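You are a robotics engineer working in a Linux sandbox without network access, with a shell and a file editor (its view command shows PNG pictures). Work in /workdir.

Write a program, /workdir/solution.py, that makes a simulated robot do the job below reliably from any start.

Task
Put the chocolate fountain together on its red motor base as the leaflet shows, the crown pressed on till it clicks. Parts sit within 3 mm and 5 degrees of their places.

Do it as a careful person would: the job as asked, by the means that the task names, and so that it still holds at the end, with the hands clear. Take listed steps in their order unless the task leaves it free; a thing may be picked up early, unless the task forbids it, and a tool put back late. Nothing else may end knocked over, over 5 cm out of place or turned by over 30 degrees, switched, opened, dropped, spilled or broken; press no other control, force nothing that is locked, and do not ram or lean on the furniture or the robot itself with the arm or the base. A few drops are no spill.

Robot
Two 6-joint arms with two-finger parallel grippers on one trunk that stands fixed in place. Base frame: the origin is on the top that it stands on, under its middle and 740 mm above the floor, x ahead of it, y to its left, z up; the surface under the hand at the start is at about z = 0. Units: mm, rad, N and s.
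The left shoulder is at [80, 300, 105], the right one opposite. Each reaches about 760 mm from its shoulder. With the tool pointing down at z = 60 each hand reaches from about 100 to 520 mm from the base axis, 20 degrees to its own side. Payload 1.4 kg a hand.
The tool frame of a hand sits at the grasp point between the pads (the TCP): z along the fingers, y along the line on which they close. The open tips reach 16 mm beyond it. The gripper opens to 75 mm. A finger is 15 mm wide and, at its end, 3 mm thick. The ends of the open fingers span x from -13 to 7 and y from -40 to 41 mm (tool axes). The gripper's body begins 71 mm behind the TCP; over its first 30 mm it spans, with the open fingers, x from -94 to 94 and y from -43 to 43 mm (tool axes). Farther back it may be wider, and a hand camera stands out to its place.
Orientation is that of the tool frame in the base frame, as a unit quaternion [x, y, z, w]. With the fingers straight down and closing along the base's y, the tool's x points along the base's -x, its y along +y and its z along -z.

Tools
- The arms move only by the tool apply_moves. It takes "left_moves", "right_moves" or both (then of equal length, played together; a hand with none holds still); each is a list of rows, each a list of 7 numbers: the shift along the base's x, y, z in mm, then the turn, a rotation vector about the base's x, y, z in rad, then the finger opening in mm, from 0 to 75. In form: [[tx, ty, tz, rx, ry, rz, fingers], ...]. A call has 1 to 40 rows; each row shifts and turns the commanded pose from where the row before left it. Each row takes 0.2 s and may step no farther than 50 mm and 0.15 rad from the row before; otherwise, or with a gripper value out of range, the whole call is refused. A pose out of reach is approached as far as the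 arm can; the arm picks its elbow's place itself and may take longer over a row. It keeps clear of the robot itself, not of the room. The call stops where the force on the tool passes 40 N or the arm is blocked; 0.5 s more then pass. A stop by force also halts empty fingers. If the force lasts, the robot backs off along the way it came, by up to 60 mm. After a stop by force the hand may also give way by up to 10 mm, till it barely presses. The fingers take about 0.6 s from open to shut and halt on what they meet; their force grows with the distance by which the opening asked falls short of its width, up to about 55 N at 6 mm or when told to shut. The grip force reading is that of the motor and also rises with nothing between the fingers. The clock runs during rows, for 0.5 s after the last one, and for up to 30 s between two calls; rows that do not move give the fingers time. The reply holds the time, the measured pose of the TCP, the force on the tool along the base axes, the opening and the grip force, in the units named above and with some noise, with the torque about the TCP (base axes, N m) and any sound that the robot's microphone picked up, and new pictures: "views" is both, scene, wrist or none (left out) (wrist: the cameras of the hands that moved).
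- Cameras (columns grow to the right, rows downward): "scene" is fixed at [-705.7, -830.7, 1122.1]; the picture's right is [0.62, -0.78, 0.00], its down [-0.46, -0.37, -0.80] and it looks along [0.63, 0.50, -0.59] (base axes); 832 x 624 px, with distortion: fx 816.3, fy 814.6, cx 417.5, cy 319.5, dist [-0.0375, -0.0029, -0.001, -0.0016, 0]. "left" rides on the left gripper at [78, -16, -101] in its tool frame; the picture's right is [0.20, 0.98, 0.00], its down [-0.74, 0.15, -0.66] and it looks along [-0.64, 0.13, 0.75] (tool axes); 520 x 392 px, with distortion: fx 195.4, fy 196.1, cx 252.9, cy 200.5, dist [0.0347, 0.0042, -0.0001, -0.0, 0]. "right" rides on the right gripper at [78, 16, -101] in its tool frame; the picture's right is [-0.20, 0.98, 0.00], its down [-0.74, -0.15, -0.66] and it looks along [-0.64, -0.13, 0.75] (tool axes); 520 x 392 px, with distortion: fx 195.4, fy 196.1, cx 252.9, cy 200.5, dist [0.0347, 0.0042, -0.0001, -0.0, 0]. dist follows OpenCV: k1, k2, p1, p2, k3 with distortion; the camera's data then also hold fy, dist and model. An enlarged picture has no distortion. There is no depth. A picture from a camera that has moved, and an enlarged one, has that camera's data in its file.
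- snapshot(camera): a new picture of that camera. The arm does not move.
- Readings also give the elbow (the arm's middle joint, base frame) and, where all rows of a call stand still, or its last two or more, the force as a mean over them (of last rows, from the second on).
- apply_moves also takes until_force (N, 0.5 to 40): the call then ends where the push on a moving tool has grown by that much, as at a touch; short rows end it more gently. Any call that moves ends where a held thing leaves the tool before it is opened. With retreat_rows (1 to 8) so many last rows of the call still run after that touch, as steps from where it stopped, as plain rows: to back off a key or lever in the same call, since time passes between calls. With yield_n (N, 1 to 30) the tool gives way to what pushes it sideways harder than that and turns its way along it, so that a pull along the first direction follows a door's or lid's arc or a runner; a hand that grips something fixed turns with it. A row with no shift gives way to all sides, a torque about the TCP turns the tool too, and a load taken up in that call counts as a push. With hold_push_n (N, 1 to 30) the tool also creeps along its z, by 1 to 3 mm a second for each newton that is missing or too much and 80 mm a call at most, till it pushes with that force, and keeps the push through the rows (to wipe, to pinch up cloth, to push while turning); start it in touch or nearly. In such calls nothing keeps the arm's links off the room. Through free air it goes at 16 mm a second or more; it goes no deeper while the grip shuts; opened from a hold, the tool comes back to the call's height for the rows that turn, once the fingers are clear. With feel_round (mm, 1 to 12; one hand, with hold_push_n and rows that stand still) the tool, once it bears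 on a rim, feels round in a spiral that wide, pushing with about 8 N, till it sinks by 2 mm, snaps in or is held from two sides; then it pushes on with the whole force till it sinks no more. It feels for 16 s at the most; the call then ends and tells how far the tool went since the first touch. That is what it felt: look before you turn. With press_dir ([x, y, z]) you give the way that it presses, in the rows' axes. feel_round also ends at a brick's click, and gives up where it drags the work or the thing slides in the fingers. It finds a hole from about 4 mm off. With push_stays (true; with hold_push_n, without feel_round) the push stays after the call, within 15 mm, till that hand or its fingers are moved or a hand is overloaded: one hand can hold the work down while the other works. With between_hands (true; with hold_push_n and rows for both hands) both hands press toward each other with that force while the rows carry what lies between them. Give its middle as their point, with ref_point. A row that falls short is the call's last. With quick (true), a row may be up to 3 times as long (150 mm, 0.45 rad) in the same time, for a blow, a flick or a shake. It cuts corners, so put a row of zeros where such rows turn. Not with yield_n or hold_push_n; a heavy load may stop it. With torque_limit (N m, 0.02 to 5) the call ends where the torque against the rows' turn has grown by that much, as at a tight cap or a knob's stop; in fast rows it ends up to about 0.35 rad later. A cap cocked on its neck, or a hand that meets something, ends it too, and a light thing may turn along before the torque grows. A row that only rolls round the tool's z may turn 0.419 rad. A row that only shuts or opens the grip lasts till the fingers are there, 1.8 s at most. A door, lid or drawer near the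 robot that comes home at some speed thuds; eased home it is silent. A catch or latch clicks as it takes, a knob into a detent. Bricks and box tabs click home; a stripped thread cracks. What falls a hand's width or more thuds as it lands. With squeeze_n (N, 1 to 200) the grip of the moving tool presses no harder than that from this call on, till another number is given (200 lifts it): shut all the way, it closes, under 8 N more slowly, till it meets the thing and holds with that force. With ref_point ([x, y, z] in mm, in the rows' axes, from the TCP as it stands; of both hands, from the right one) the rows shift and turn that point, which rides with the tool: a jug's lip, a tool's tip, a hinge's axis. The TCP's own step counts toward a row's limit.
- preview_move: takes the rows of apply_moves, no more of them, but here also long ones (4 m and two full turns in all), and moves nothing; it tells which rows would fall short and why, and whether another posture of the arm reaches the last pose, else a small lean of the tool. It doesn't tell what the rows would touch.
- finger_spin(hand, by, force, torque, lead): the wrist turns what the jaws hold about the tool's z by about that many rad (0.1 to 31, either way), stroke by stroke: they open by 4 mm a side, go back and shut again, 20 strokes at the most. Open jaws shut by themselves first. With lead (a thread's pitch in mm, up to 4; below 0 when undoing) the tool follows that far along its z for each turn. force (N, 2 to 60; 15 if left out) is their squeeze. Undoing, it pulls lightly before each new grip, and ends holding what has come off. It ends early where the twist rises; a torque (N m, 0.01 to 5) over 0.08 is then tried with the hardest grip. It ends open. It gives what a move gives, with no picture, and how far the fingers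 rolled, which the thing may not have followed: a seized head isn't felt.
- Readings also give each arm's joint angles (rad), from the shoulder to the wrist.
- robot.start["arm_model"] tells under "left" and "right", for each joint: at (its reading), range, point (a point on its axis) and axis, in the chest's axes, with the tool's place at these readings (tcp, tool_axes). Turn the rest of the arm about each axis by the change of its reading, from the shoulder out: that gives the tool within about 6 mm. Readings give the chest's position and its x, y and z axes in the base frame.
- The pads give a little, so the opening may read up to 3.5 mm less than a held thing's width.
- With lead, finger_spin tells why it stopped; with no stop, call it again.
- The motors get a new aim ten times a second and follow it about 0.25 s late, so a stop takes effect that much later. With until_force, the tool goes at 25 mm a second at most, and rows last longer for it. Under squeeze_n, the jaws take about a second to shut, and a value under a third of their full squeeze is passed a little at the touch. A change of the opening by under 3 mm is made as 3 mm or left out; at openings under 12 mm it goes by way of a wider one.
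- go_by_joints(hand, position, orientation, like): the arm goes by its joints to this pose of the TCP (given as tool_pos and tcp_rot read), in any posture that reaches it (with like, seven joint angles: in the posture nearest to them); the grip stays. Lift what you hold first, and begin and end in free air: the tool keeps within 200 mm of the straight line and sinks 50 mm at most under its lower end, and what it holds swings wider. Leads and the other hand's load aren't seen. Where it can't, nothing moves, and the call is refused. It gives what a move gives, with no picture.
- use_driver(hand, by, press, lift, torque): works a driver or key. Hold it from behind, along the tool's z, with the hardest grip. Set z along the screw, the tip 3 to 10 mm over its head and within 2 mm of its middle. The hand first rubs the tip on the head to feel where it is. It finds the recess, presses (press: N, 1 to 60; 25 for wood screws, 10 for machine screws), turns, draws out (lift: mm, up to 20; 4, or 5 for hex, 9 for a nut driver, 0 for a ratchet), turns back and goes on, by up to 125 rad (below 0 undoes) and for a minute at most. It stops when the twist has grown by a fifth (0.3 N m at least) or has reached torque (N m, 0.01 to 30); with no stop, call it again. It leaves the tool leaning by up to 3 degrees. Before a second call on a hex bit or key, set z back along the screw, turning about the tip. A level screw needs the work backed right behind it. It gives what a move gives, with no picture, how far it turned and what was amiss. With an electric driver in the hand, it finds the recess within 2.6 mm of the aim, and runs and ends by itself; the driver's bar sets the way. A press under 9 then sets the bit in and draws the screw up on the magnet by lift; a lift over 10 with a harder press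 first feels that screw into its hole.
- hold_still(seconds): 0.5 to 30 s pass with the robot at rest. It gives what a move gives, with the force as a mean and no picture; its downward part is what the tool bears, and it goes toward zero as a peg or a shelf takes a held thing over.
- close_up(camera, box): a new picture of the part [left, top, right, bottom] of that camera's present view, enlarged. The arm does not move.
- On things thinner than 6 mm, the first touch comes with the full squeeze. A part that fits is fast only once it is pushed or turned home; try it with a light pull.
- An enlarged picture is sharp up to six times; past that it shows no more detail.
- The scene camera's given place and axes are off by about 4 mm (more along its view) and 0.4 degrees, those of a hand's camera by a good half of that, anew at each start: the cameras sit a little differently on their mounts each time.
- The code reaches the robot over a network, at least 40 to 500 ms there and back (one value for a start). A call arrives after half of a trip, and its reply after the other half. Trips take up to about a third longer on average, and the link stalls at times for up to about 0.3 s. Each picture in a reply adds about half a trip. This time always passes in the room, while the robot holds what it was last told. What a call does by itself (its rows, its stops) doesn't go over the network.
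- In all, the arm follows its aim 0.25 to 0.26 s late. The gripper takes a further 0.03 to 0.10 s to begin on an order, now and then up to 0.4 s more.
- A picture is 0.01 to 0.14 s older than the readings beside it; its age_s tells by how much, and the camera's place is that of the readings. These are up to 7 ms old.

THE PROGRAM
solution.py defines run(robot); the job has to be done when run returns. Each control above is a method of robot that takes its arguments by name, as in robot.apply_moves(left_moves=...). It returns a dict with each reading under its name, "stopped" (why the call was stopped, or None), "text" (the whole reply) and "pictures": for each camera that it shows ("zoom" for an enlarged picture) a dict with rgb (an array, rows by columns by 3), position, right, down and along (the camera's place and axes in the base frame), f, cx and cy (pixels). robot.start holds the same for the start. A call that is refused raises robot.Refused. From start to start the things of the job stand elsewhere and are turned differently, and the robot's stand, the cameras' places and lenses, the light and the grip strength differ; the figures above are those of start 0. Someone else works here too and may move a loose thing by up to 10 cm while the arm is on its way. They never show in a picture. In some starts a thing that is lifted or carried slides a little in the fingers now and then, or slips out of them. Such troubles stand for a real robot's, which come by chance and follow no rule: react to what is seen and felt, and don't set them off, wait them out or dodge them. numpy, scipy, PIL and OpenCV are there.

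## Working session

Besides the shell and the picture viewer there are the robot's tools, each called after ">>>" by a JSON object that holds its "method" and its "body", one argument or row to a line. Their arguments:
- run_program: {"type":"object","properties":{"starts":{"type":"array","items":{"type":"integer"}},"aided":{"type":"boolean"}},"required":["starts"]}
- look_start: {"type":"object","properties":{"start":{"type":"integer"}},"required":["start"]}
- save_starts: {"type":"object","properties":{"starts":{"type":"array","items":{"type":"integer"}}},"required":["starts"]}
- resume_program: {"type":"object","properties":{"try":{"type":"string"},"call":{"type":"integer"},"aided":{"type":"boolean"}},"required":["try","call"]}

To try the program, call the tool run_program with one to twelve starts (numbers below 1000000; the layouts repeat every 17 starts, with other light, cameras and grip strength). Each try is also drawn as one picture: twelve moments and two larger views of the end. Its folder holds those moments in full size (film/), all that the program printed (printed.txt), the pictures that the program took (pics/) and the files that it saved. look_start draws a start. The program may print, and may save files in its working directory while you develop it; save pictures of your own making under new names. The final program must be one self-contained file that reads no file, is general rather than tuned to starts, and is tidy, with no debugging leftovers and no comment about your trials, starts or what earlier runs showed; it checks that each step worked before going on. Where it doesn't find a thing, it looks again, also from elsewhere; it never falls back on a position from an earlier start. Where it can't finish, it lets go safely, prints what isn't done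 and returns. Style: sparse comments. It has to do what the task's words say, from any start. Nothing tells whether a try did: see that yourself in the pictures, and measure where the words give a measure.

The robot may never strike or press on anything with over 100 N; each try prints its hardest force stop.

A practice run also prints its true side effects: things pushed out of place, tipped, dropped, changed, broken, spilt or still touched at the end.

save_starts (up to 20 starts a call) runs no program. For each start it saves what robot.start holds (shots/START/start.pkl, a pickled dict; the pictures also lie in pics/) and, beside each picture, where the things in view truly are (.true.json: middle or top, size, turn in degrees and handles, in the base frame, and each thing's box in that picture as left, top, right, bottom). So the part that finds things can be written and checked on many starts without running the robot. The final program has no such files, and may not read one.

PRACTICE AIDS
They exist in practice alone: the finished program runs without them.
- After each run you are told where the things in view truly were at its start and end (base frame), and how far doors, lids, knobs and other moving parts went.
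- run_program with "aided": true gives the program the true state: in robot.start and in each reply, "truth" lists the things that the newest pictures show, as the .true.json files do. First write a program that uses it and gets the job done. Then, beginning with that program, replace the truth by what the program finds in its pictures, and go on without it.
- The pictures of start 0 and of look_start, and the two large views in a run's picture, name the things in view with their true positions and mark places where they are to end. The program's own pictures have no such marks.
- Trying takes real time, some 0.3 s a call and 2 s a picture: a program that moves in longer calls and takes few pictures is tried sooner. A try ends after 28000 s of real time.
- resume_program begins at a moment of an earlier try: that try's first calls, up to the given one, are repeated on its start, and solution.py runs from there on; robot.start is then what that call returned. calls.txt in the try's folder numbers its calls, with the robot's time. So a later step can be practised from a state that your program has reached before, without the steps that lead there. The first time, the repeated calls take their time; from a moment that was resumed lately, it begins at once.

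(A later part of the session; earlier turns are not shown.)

View /workdir/pics/lay0.png

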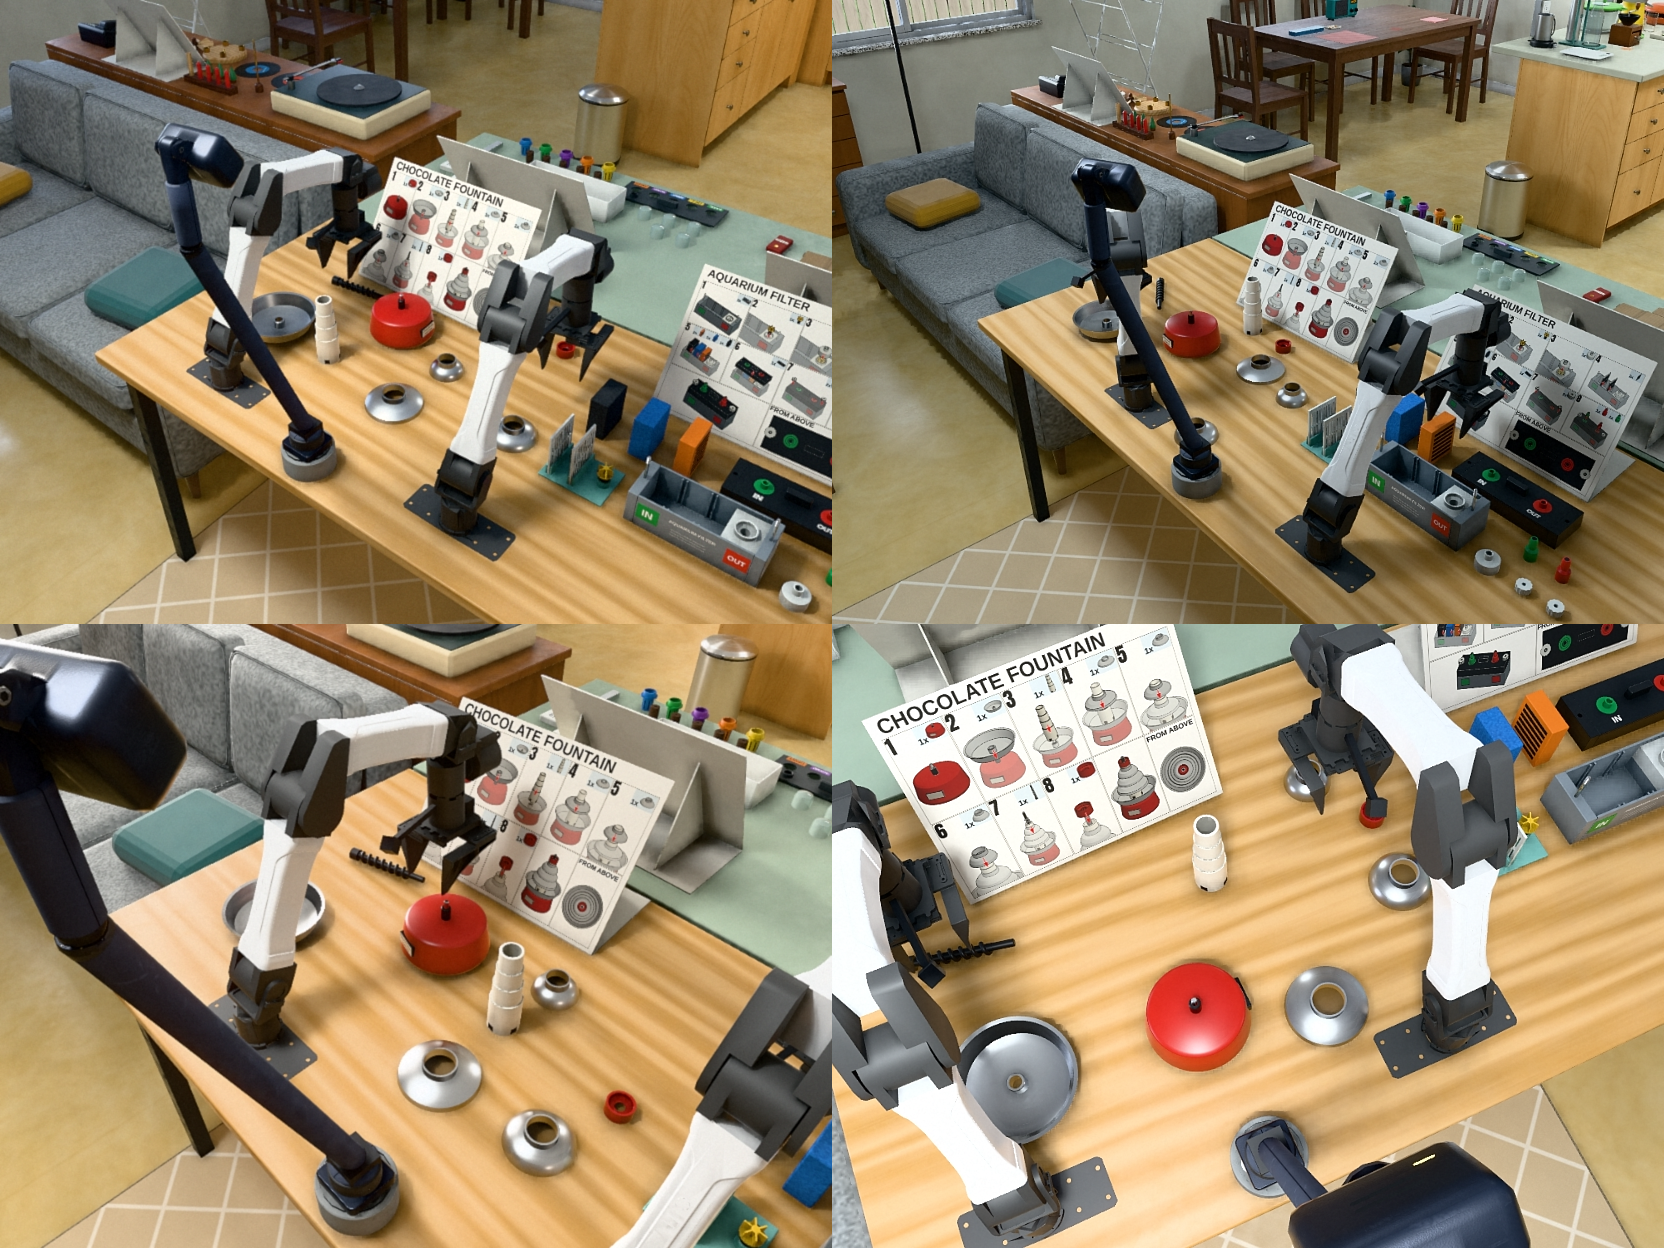

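View /workdir/pics/lay1.png

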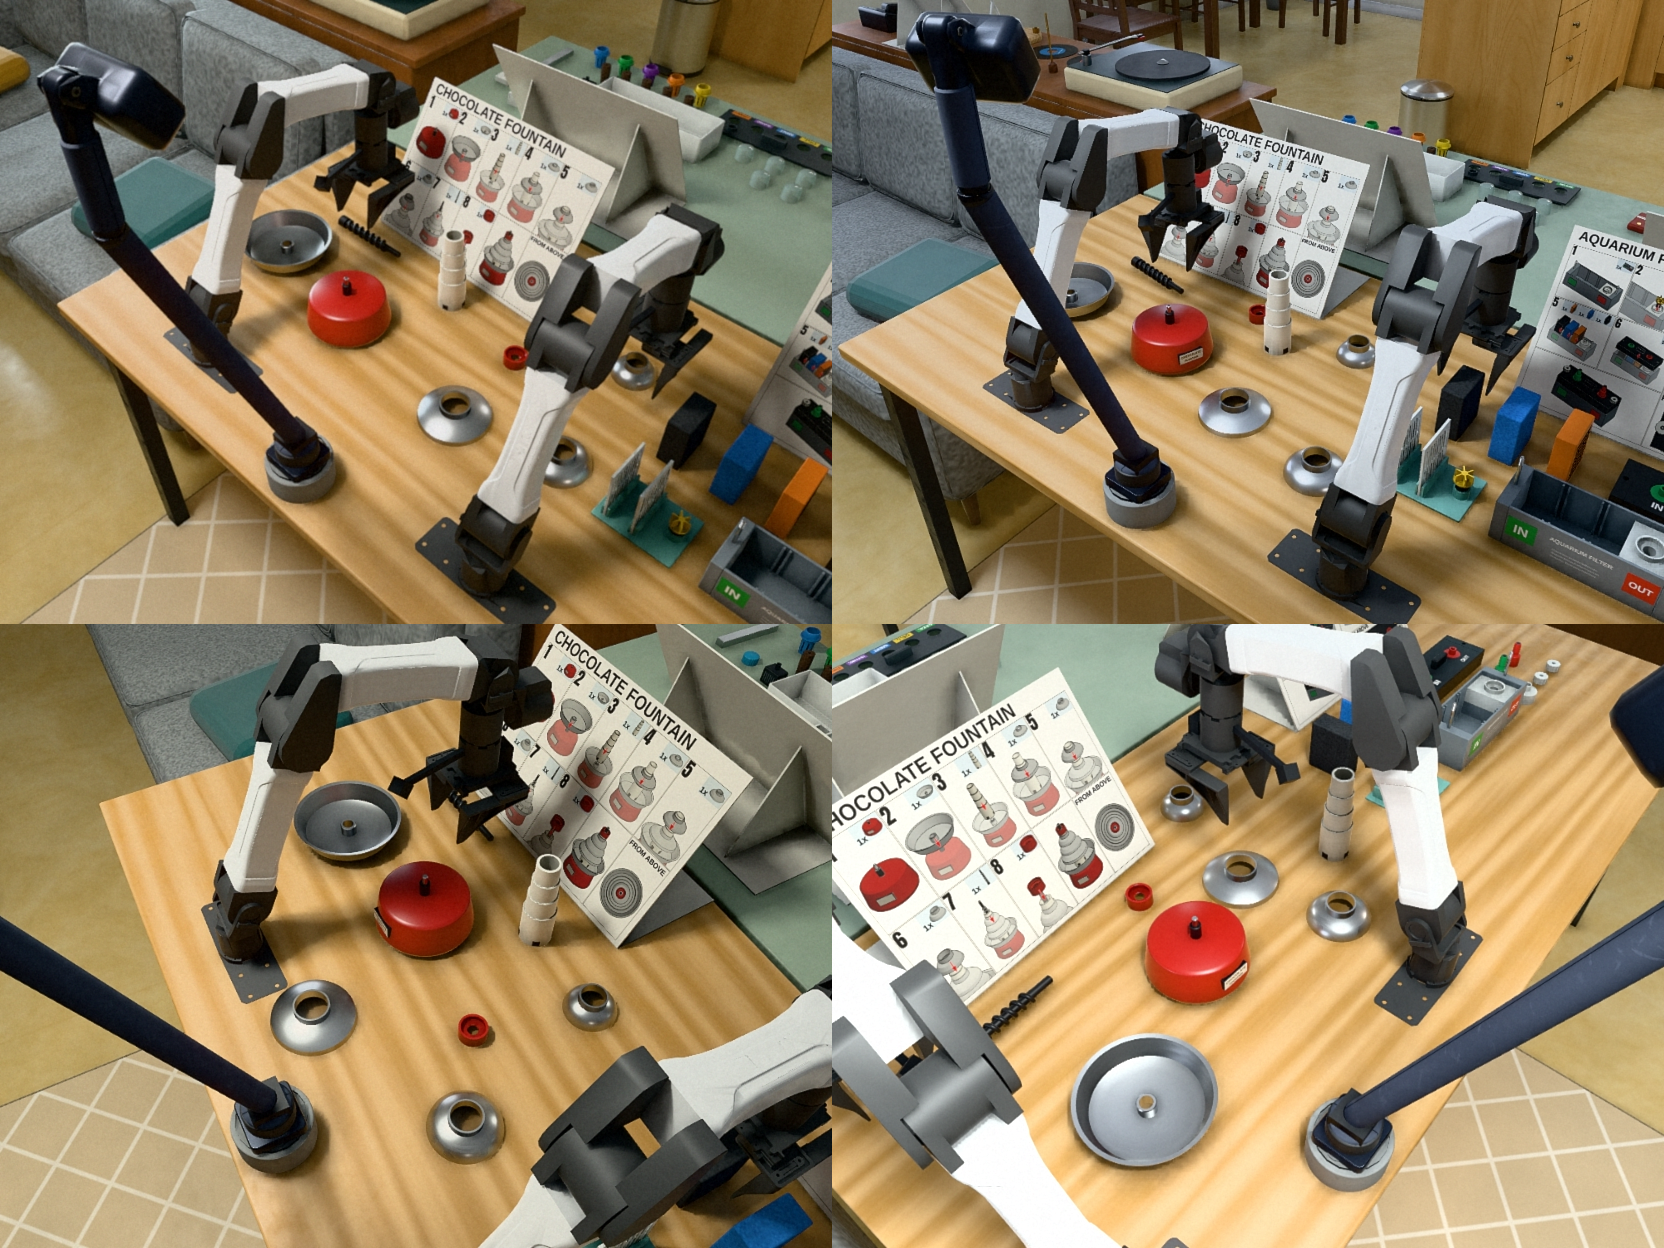

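View /workdir/pics/lay2.png

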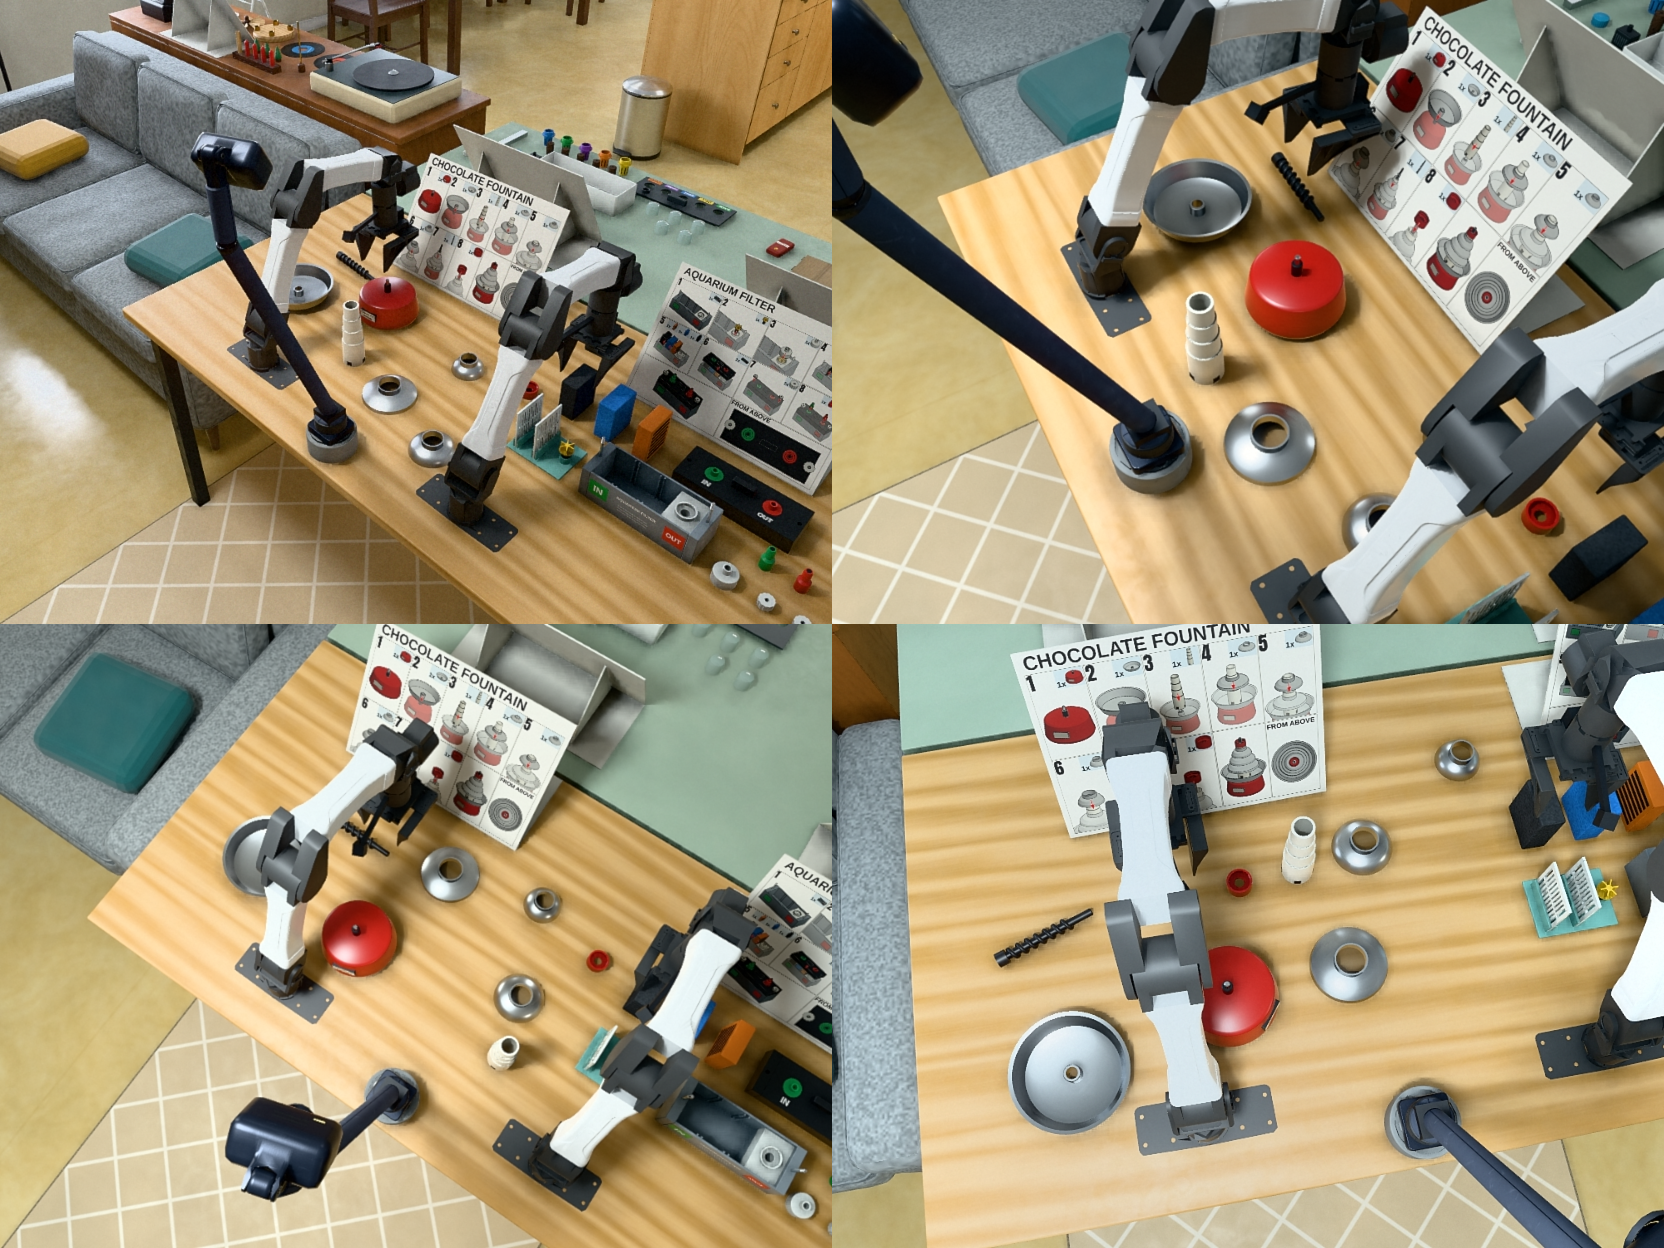

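View /workdir/pics/lay3.png

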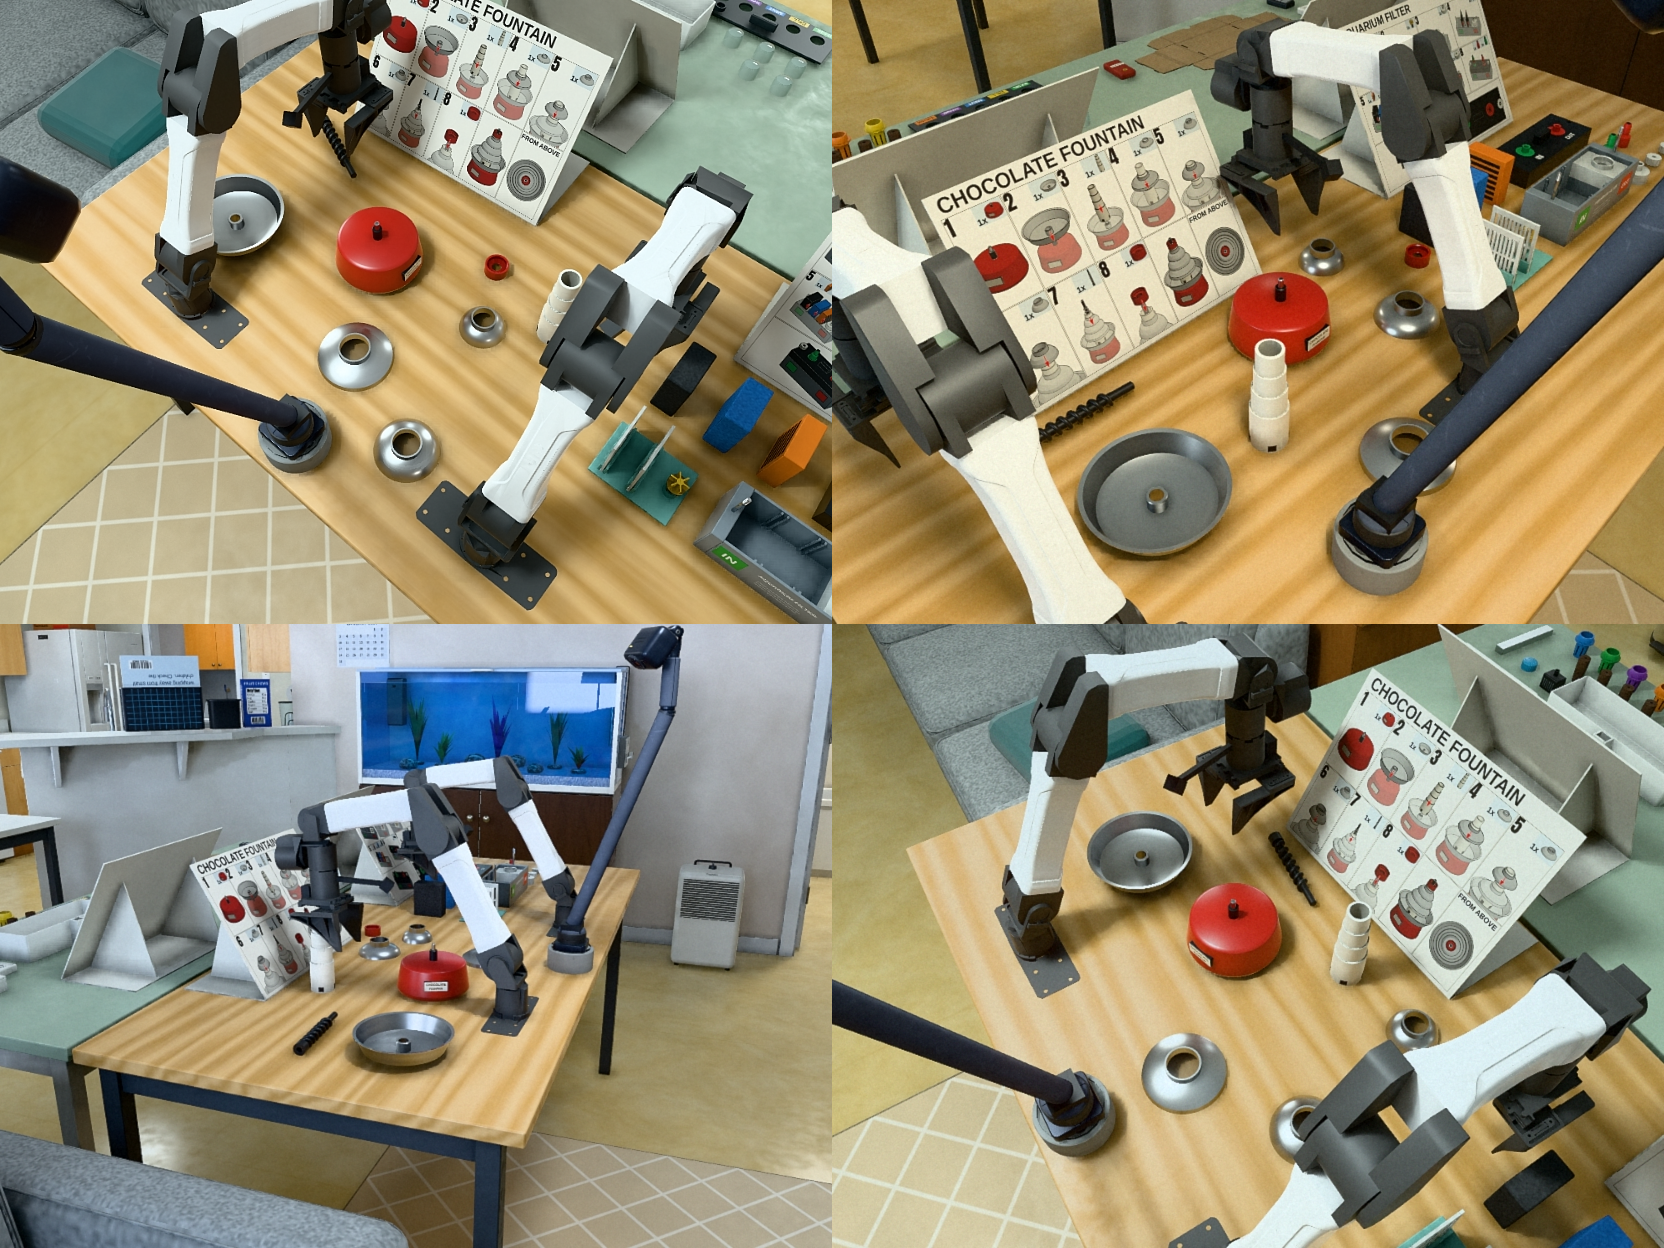

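>>> {"method": "look_start", "body": {
  "start": 3
}}

```text
clock: 0.0
left_tool_pos: [398.1, 294.2, 117.2]
left_tcp_rot: [-0.001, 1.0, -0.006, -0.004]
left_wrist_force: [0.3, -0.1, 0.2]
left_ft_torque: [0.01, 0.01, 0.02]
left_opening: 75.0
left_grip_force: 0.0
left_joint angles: [0.01, 0.438, 0.0, 1.319, 1.391, 1.559, 0.012]
left_elbow: [192.0, 299.1, 344.0]
right_tool_pos: [396.1, -295.3, 122.7]
right_tcp_rot: [0.002, 1.0, 0.004, -0.016]
right_wrist_force: [-0.2, 0.4, 0.2]
right_ft_torque: [0.0, 0.01, -0.01]
right_opening: 75.0
right_grip_force: 0.1
right_joint angles: [0.007, 0.456, 0.0, 1.279, 1.438, 1.56, 0.01]
right_elbow: [196.2, -299.1, 341.9]
chest position: [0.0, -0.1, 104.9]
chest axes: [[1.0, 0.0, 0.0], [0.0, 1.0, 0.0], [0.0, 0.0, 1.0]]
pictures: runs/003_start3/pics/000_scene.png, runs/003_start3/pics/000_right.png, runs/003_start3/pics/000_left.png
```

```bash
cd /workdir; cat > solution.py <<'EOF'
import numpy as np
def proj(c, p):
    d=np.array(p)-c['position']
    x,y,z=d@c['right'],d@c['down'],d@c['along']
    return c['cx']+c['f']*x/z, c['cy']+c['f']*y/z
def run(robot):
    c=robot.start['pictures']['scene']
    seen=set()
    for t in robot.start['truth']:
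        if 'fountain' in t['name'] and 'leaflet' not in t['name']:
            u,v=proj(c,t['centre'])
            w=90 if t['size'][0]>140 or t['size'][2]>140 else 69
            robot.close_up(camera='scene',box=[int(u-w),int(v-w*.75),int(u+w),int(v+w*.75)])
            print(t)
        if t['name']=='chocolate fountain leaflet':
            for dy in (-130,0,130):
                for dz,dx in ((190,-10),(70,-60)):
                    u,v=proj(c,[t['centre'][0]+dx,t['centre'][1]+dy,dz])
                    w=80
                    try: robot.close_up(camera='scene',box=[max(0,int(u-w)),max(0,int(v-w*.75)),int(u+w),int(v+w*.75)])
                    except Exception as e: print(e)
                    print('leaf',dy,dz)
EOF
```

```text
(no output)
```

>>> {"method": "run_program", "body": {
  "starts": [13,3,14],
  "aided": true
}}

```text
start 13: the program ran to its end; ended at 1 s after 14 calls; force stops 0; side effects: none; picture: runs/004_start13/film.png
truly, at the start (base frame, mm): fountain motor base middle [327.0, -187.0, 51.0], turned -89.0 degrees; fountain basin middle [221.0, 128.0, 19.0], turned 169.0 degrees; fountain tower middle [202.0, -37.0, 77.0], turned 54.0 degrees; large fountain tier middle [60.0, -134.0, 17.0], turned -8.0 degrees; medium fountain tier middle [219.0, -345.0, 17.0], turned -177.0 degrees; small fountain tier middle [398.0, -359.0, 17.0], turned -19.0 degrees; fountain auger middle [393.0, 111.0, 11.0], turned -4.0 degrees; fountain crown middle [291.0, -469.0, 10.0], turned -148.0 degrees; black filter foam middle [325.0, -535.0, 45.0], turned -90.0 degrees; chocolate fountain leaflet middle [533.0, -55.0, 133.0], turned -90.0 degrees; filter grid middle [185.0, -516.0, 50.0], turned -90.0 degrees; blue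 filter foam middle [325.0, -625.0, 45.0], turned -90.0 degrees; filter grid middle [185.0, -561.0, 50.0], turned -90.0 degrees; drip stand middle [185.0, -565.0, 13.0], turned -90.0 degrees; filter impeller middle [185.0, -609.0, 27.0], turned -90.0 degrees; carbon cartridge middle [325.0, -710.0, 45.0], turned -90.0 degrees
truly, at the end (base frame, mm): fountain motor base middle [327.0, -187.0, 51.0], turned -89.0 degrees; fountain basin middle [221.0, 128.0, 19.0], turned 169.0 degrees; fountain tower middle [202.0, -37.0, 77.0], turned 54.0 degrees; large fountain tier middle [60.0, -134.0, 17.0], turned -8.0 degrees; medium fountain tier middle [219.0, -345.0, 17.0], turned -177.0 degrees; small fountain tier middle [398.0, -359.0, 17.0], turned -19.0 degrees; fountain auger middle [393.0, 111.0, 11.0], turned -4.0 degrees; fountain crown middle [291.0, -469.0, 10.0], turned -148.0 degrees; black filter foam middle [325.0, -535.0, 45.0], turned -90.0 degrees; chocolate fountain leaflet middle [533.0, -55.0, 133.0], turned -90.0 degrees; filter grid middle [185.0, -516.0, 50.0], turned -90.0 degrees; blue filter foam middle [325.0, -625.0, 45.0], turned -90.0 degrees; filter grid middle [185.0, -561.0, 50.0], turned -90.0 degrees; drip stand middle [185.0, -565.0, 13.0], turned -90.0 degrees; filter impeller middle [185.0, -609.0, 27.0], turned -90.0 degrees; carbon cartridge middle [325.0, -710.0, 45.0], turned -90.0 degrees
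{'name': 'fountain motor base', 'centre': [327.0, -187.0, 51.0], 'size': [148.0, 148.0, 101.0], 'yaw': -89.0, 'tilt': 0, 'foot_top_z': [0.0, 101.0]}
{'name': 'fountain basin', 'centre': [221.0, 128.0, 19.0], 'size': [170.0, 170.0, 37.0], 'yaw': 169.0, 'tilt': 0, 'foot_top_z': [0.0, 37.0]}
{'name': 'fountain tower', 'centre': [202.0, -37.0, 77.0], 'size': [49.0, 49.0, 154.0], 'yaw': 54.0, 'tilt': 0, 'foot_top_z': [0.0, 154.0]}
{'name': 'large fountain tier', 'centre': [60.0, -134.0, 17.0], 'size': [120.0, 120.0, 33.0], 'yaw': -8.0, 'tilt': 0, 'foot_top_z': [0.0, 33.0]}
{'name': 'medium fountain tier', 'centre': [219.0, -345.0, 17.0], 'size': [98.0, 98.0, 33.0], 'yaw': -177.0, 'tilt': 0, 'foot_top_z': [0.0, 33.0]}
{'name': 'small fountain tier', 'centre': [398.0, -359.0, 17.0], 'size': [76.0, 76.0, 33.0], 'yaw': -19.0, 'tilt': 0, 'foot_top_z': [0.0, 33.0]}
{'name': 'fountain auger', 'centre': [393.0, 111.0, 11.0], 'size': [23.0, 22.0, 160.0], 'yaw': -4.0, 'tilt': 90, 'foot_top_z': [-4.0, 25.0]}
{'name': 'fountain crown', 'centre': [291.0, -469.0, 10.0], 'size': [40.0, 40.0, 20.0], 'yaw': -148.0, 'tilt': 0, 'foot_top_z': [0.0, 20.0]}
leaf -130 190
leaf -130 70
leaf 0 190
leaf 0 70
leaf 130 190
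leaf 130 70

start 3: the program ran to its end; ended at 5 s after 14 calls; force stops 0; side effects: none; picture: runs/004_start3/film.png
truly, at the start (base frame, mm): fountain motor base middle [211.0, 12.0, 51.0], turned 1.0 degrees; fountain basin middle [227.0, 270.0, 19.0], turned -90.0 degrees; fountain tower middle [413.0, -91.0, 77.0], turned -48.0 degrees; large fountain tier middle [159.0, -162.0, 17.0], turned -151.0 degrees; medium fountain tier middle [291.0, -350.0, 17.0], turned 37.0 degrees; small fountain tier middle [507.0, -297.0, 17.0], turned -107.0 degrees; fountain auger middle [441.0, 290.0, 11.0], turned -11.0 degrees; fountain crown middle [408.0, -361.0, 10.0], turned -14.0 degrees; black filter foam middle [425.0, -485.0, 45.0], turned -90.0 degrees; filter grid middle [285.0, -466.0, 50.0], turned -90.0 degrees; filter grid middle [285.0, -511.0, 50.0], turned -90.0 degrees; drip stand middle [285.0, -515.0, 13.0], turned -90.0 degrees; blue filter foam middle [425.0, -575.0, 45.0], turned -90.0 degrees; filter impeller middle [285.0, -559.0, 27.0], turned -90.0 degrees; chocolate fountain leaflet middle [622.0, 50.0, 133.0], turned -86.0 degrees; carbon cartridge middle [425.0, -660.0, 45.0], turned -90.0 degrees
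truly, at the end (base frame, mm): fountain motor base middle [211.0, 12.0, 51.0], turned 1.0 degrees; fountain basin middle [227.0, 270.0, 19.0], turned -90.0 degrees; fountain tower middle [413.0, -91.0, 77.0], turned -48.0 degrees; large fountain tier middle [159.0, -162.0, 17.0], turned -151.0 degrees; medium fountain tier middle [291.0, -350.0, 17.0], turned 37.0 degrees; small fountain tier middle [507.0, -297.0, 17.0], turned -107.0 degrees; fountain auger middle [441.0, 290.0, 11.0], turned -11.0 degrees; fountain crown middle [408.0, -361.0, 10.0], turned -14.0 degrees; black filter foam middle [425.0, -485.0, 45.0], turned -90.0 degrees; filter grid middle [285.0, -466.0, 50.0], turned -90.0 degrees; filter grid middle [285.0, -511.0, 50.0], turned -90.0 degrees; drip stand middle [285.0, -515.0, 13.0], turned -90.0 degrees; blue filter foam middle [425.0, -575.0, 45.0], turned -90.0 degrees; filter impeller middle [285.0, -559.0, 27.0], turned -90.0 degrees; chocolate fountain leaflet middle [622.0, 50.0, 133.0], turned -86.0 degrees; carbon cartridge middle [425.0, -660.0, 45.0], turned -90.0 degrees
{'name': 'fountain motor base', 'centre': [211.0, 12.0, 51.0], 'size': [148.0, 148.0, 101.0], 'yaw': 1.0, 'tilt': 0, 'foot_top_z': [0.0, 101.0]}
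{'name': 'fountain basin', 'centre': [227.0, 270.0, 19.0], 'size': [170.0, 170.0, 37.0], 'yaw': -90.0, 'tilt': 0, 'foot_top_z': [0.0, 37.0]}
{'name': 'fountain tower', 'centre': [413.0, -91.0, 77.0], 'size': [49.0, 49.0, 154.0], 'yaw': -48.0, 'tilt': 0, 'foot_top_z': [0.0, 154.0]}
{'name': 'large fountain tier', 'centre': [159.0, -162.0, 17.0], 'size': [120.0, 120.0, 33.0], 'yaw': -151.0, 'tilt': 0, 'foot_top_z': [0.0, 33.0]}
{'name': 'medium fountain tier', 'centre': [291.0, -350.0, 17.0], 'size': [98.0, 98.0, 33.0], 'yaw': 37.0, 'tilt': 0, 'foot_top_z': [0.0, 33.0]}
{'name': 'small fountain tier', 'centre': [507.0, -297.0, 17.0], 'size': [76.0, 76.0, 33.0], 'yaw': -107.0, 'tilt': 0, 'foot_top_z': [0.0, 33.0]}
{'name': 'fountain auger', 'centre': [441.0, 290.0, 11.0], 'size': [23.0, 22.0, 160.0], 'yaw': -11.0, 'tilt': 90, 'foot_top_z': [-4.0, 25.0]}
{'name': 'fountain crown', 'centre': [408.0, -361.0, 10.0], 'size': [40.0, 40.0, 20.0], 'yaw': -14.0, 'tilt': 0, 'foot_top_z': [0.0, 20.0]}
leaf -130 190
leaf -130 70
leaf 0 190
leaf 0 70
leaf 130 190
leaf 130 70

start 14: the program ran to its end; ended at 5 s after 14 calls; force stops 0; side effects: none; picture: runs/004_start14/film.png
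truly, at the start (base frame, mm): fountain motor base middle [239.0, 235.0, 51.0], turned -157.0 degrees; fountain basin middle [196.0, 520.0, 19.0], turned -5.0 degrees; fountain tower middle [455.0, 302.0, 77.0], turned -162.0 degrees; large fountain tier middle [182.0, 18.0, 17.0], turned -27.0 degrees; medium fountain tier middle [431.0, 54.0, 17.0], turned -161.0 degrees; small fountain tier middle [384.0, -72.0, 17.0], turned -80.0 degrees; fountain auger middle [360.0, 516.0, 11.0], turned 3.0 degrees; fountain crown middle [502.0, -72.0, 10.0], turned -101.0 degrees; black filter foam middle [425.0, -285.0, 45.0], turned -90.0 degrees; blue filter foam middle [425.0, -375.0, 45.0], turned -90.0 degrees; filter grid middle [285.0, -311.0, 50.0], turned -90.0 degrees; filter grid middle [285.0, -266.0, 50.0], turned -90.0 degrees; filter impeller middle [285.0, -359.0, 27.0], turned -90.0 degrees; drip stand middle [285.0, -315.0, 13.0], turned -90.0 degrees; carbon cartridge middle [425.0, -460.0, 45.0], turned -90.0 degrees; chocolate fountain leaflet middle [625.0, 193.0, 133.0], turned -90.0 degrees
truly, at the end (base frame, mm): fountain motor base middle [239.0, 235.0, 51.0], turned -157.0 degrees; fountain basin middle [196.0, 520.0, 19.0], turned -5.0 degrees; fountain tower middle [455.0, 302.0, 77.0], turned -162.0 degrees; large fountain tier middle [182.0, 18.0, 17.0], turned -27.0 degrees; medium fountain tier middle [431.0, 54.0, 17.0], turned -161.0 degrees; small fountain tier middle [384.0, -72.0, 17.0], turned -80.0 degrees; fountain auger middle [360.0, 516.0, 11.0], turned 3.0 degrees; fountain crown middle [502.0, -72.0, 10.0], turned -101.0 degrees; black filter foam middle [425.0, -285.0, 45.0], turned -90.0 degrees; blue filter foam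 middle [425.0, -375.0, 45.0], turned -90.0 degrees; filter grid middle [285.0, -311.0, 50.0], turned -90.0 degrees; filter grid middle [285.0, -266.0, 50.0], turned -90.0 degrees; filter impeller middle [285.0, -359.0, 27.0], turned -90.0 degrees; drip stand middle [285.0, -315.0, 13.0], turned -90.0 degrees; carbon cartridge middle [425.0, -460.0, 45.0], turned -90.0 degrees; chocolate fountain leaflet middle [625.0, 193.0, 133.0], turned -90.0 degrees
{'name': 'fountain motor base', 'centre': [239.0, 235.0, 51.0], 'size': [148.0, 148.0, 101.0], 'yaw': -157.0, 'tilt': 0, 'foot_top_z': [0.0, 101.0]}
{'name': 'fountain basin', 'centre': [196.0, 520.0, 19.0], 'size': [170.0, 170.0, 37.0], 'yaw': -5.0, 'tilt': 0, 'foot_top_z': [0.0, 37.0]}
{'name': 'fountain tower', 'centre': [455.0, 302.0, 77.0], 'size': [49.0, 49.0, 154.0], 'yaw': -162.0, 'tilt': 0, 'foot_top_z': [0.0, 154.0]}
{'name': 'large fountain tier', 'centre': [182.0, 18.0, 17.0], 'size': [120.0, 120.0, 33.0], 'yaw': -27.0, 'tilt': 0, 'foot_top_z': [0.0, 33.0]}
{'name': 'medium fountain tier', 'centre': [431.0, 54.0, 17.0], 'size': [98.0, 98.0, 33.0], 'yaw': -161.0, 'tilt': 0, 'foot_top_z': [0.0, 33.0]}
{'name': 'small fountain tier', 'centre': [384.0, -72.0, 17.0], 'size': [76.0, 76.0, 33.0], 'yaw': -80.0, 'tilt': 0, 'foot_top_z': [0.0, 33.0]}
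{'name': 'fountain auger', 'centre': [360.0, 516.0, 11.0], 'size': [23.0, 22.0, 160.0], 'yaw': 3.0, 'tilt': 90, 'foot_top_z': [-4.0, 25.0]}
{'name': 'fountain crown', 'centre': [502.0, -72.0, 10.0], 'size': [40.0, 40.0, 20.0], 'yaw': -101.0, 'tilt': 0, 'foot_top_z': [0.0, 20.0]}
leaf -130 190
leaf -130 70
leaf 0 190
leaf 0 70
leaf 130 190
leaf 130 70
```

View /workdir/runs/003_start3/pics/000_scene.png

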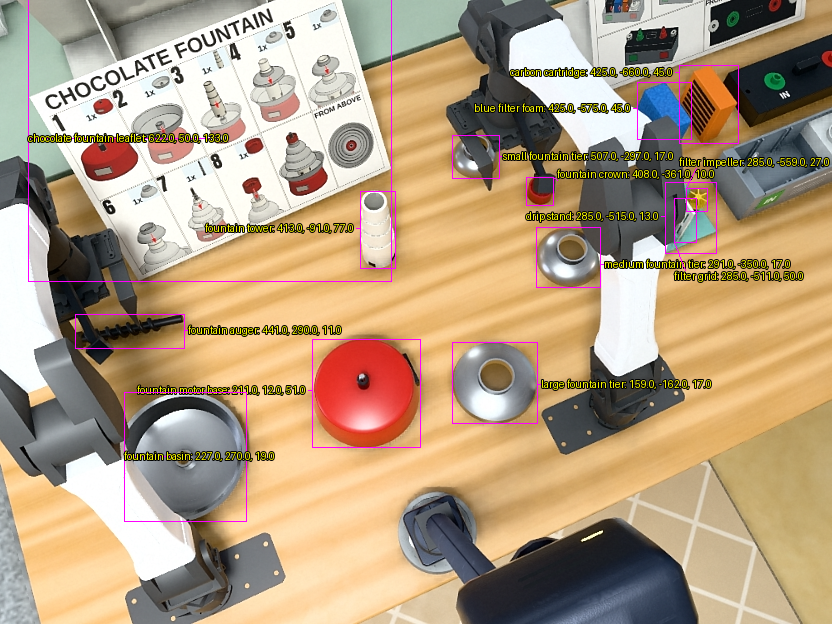

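```bash
cd /workdir; cat > mont.py <<'EOF'
import sys, numpy as np
from PIL import Image, ImageDraw
def mont(files,out,cols=2,w=832):
    ims=[Image.open(f).convert('RGB') if isinstance(f,str) else Image.fromarray(f) for f in files]
    h=int(w*ims[0].height/ims[0].width)
    rows=(len(ims)+cols-1)//cols
    M=Image.new('RGB',(cols*w,rows*h))
    for i,im in enumerate(ims):
        im=im.resize((w,h),Image.LANCZOS)
        if isinstance(files[i],str): ImageDraw.Draw(im).text((4,4),files[i].split('/')[-1],fill=(255,0,255))
        M.paste(im,((i%cols)*w,(i//cols)*h))
    M.save(out)
if __name__=='__main__':
    mont(sys.argv[4:],sys.argv[1],int(sys.argv[2]),int(sys.argv[3]))
EOF
python mont.py pics/a.png 2 832 runs/004_start13/pics/0{09,10,11,12}_zoom.png;python mont.py pics/b.png 2 832 runs/004_start14/pics/00{1,2,3,5}_zoom.png; python mont.py pics/c.png 2 832 runs/004_start14/pics/00{7,8}_zoom.png runs/004_start13/pics/00{7,8}_zoom.png
```

```text
(no output)
```

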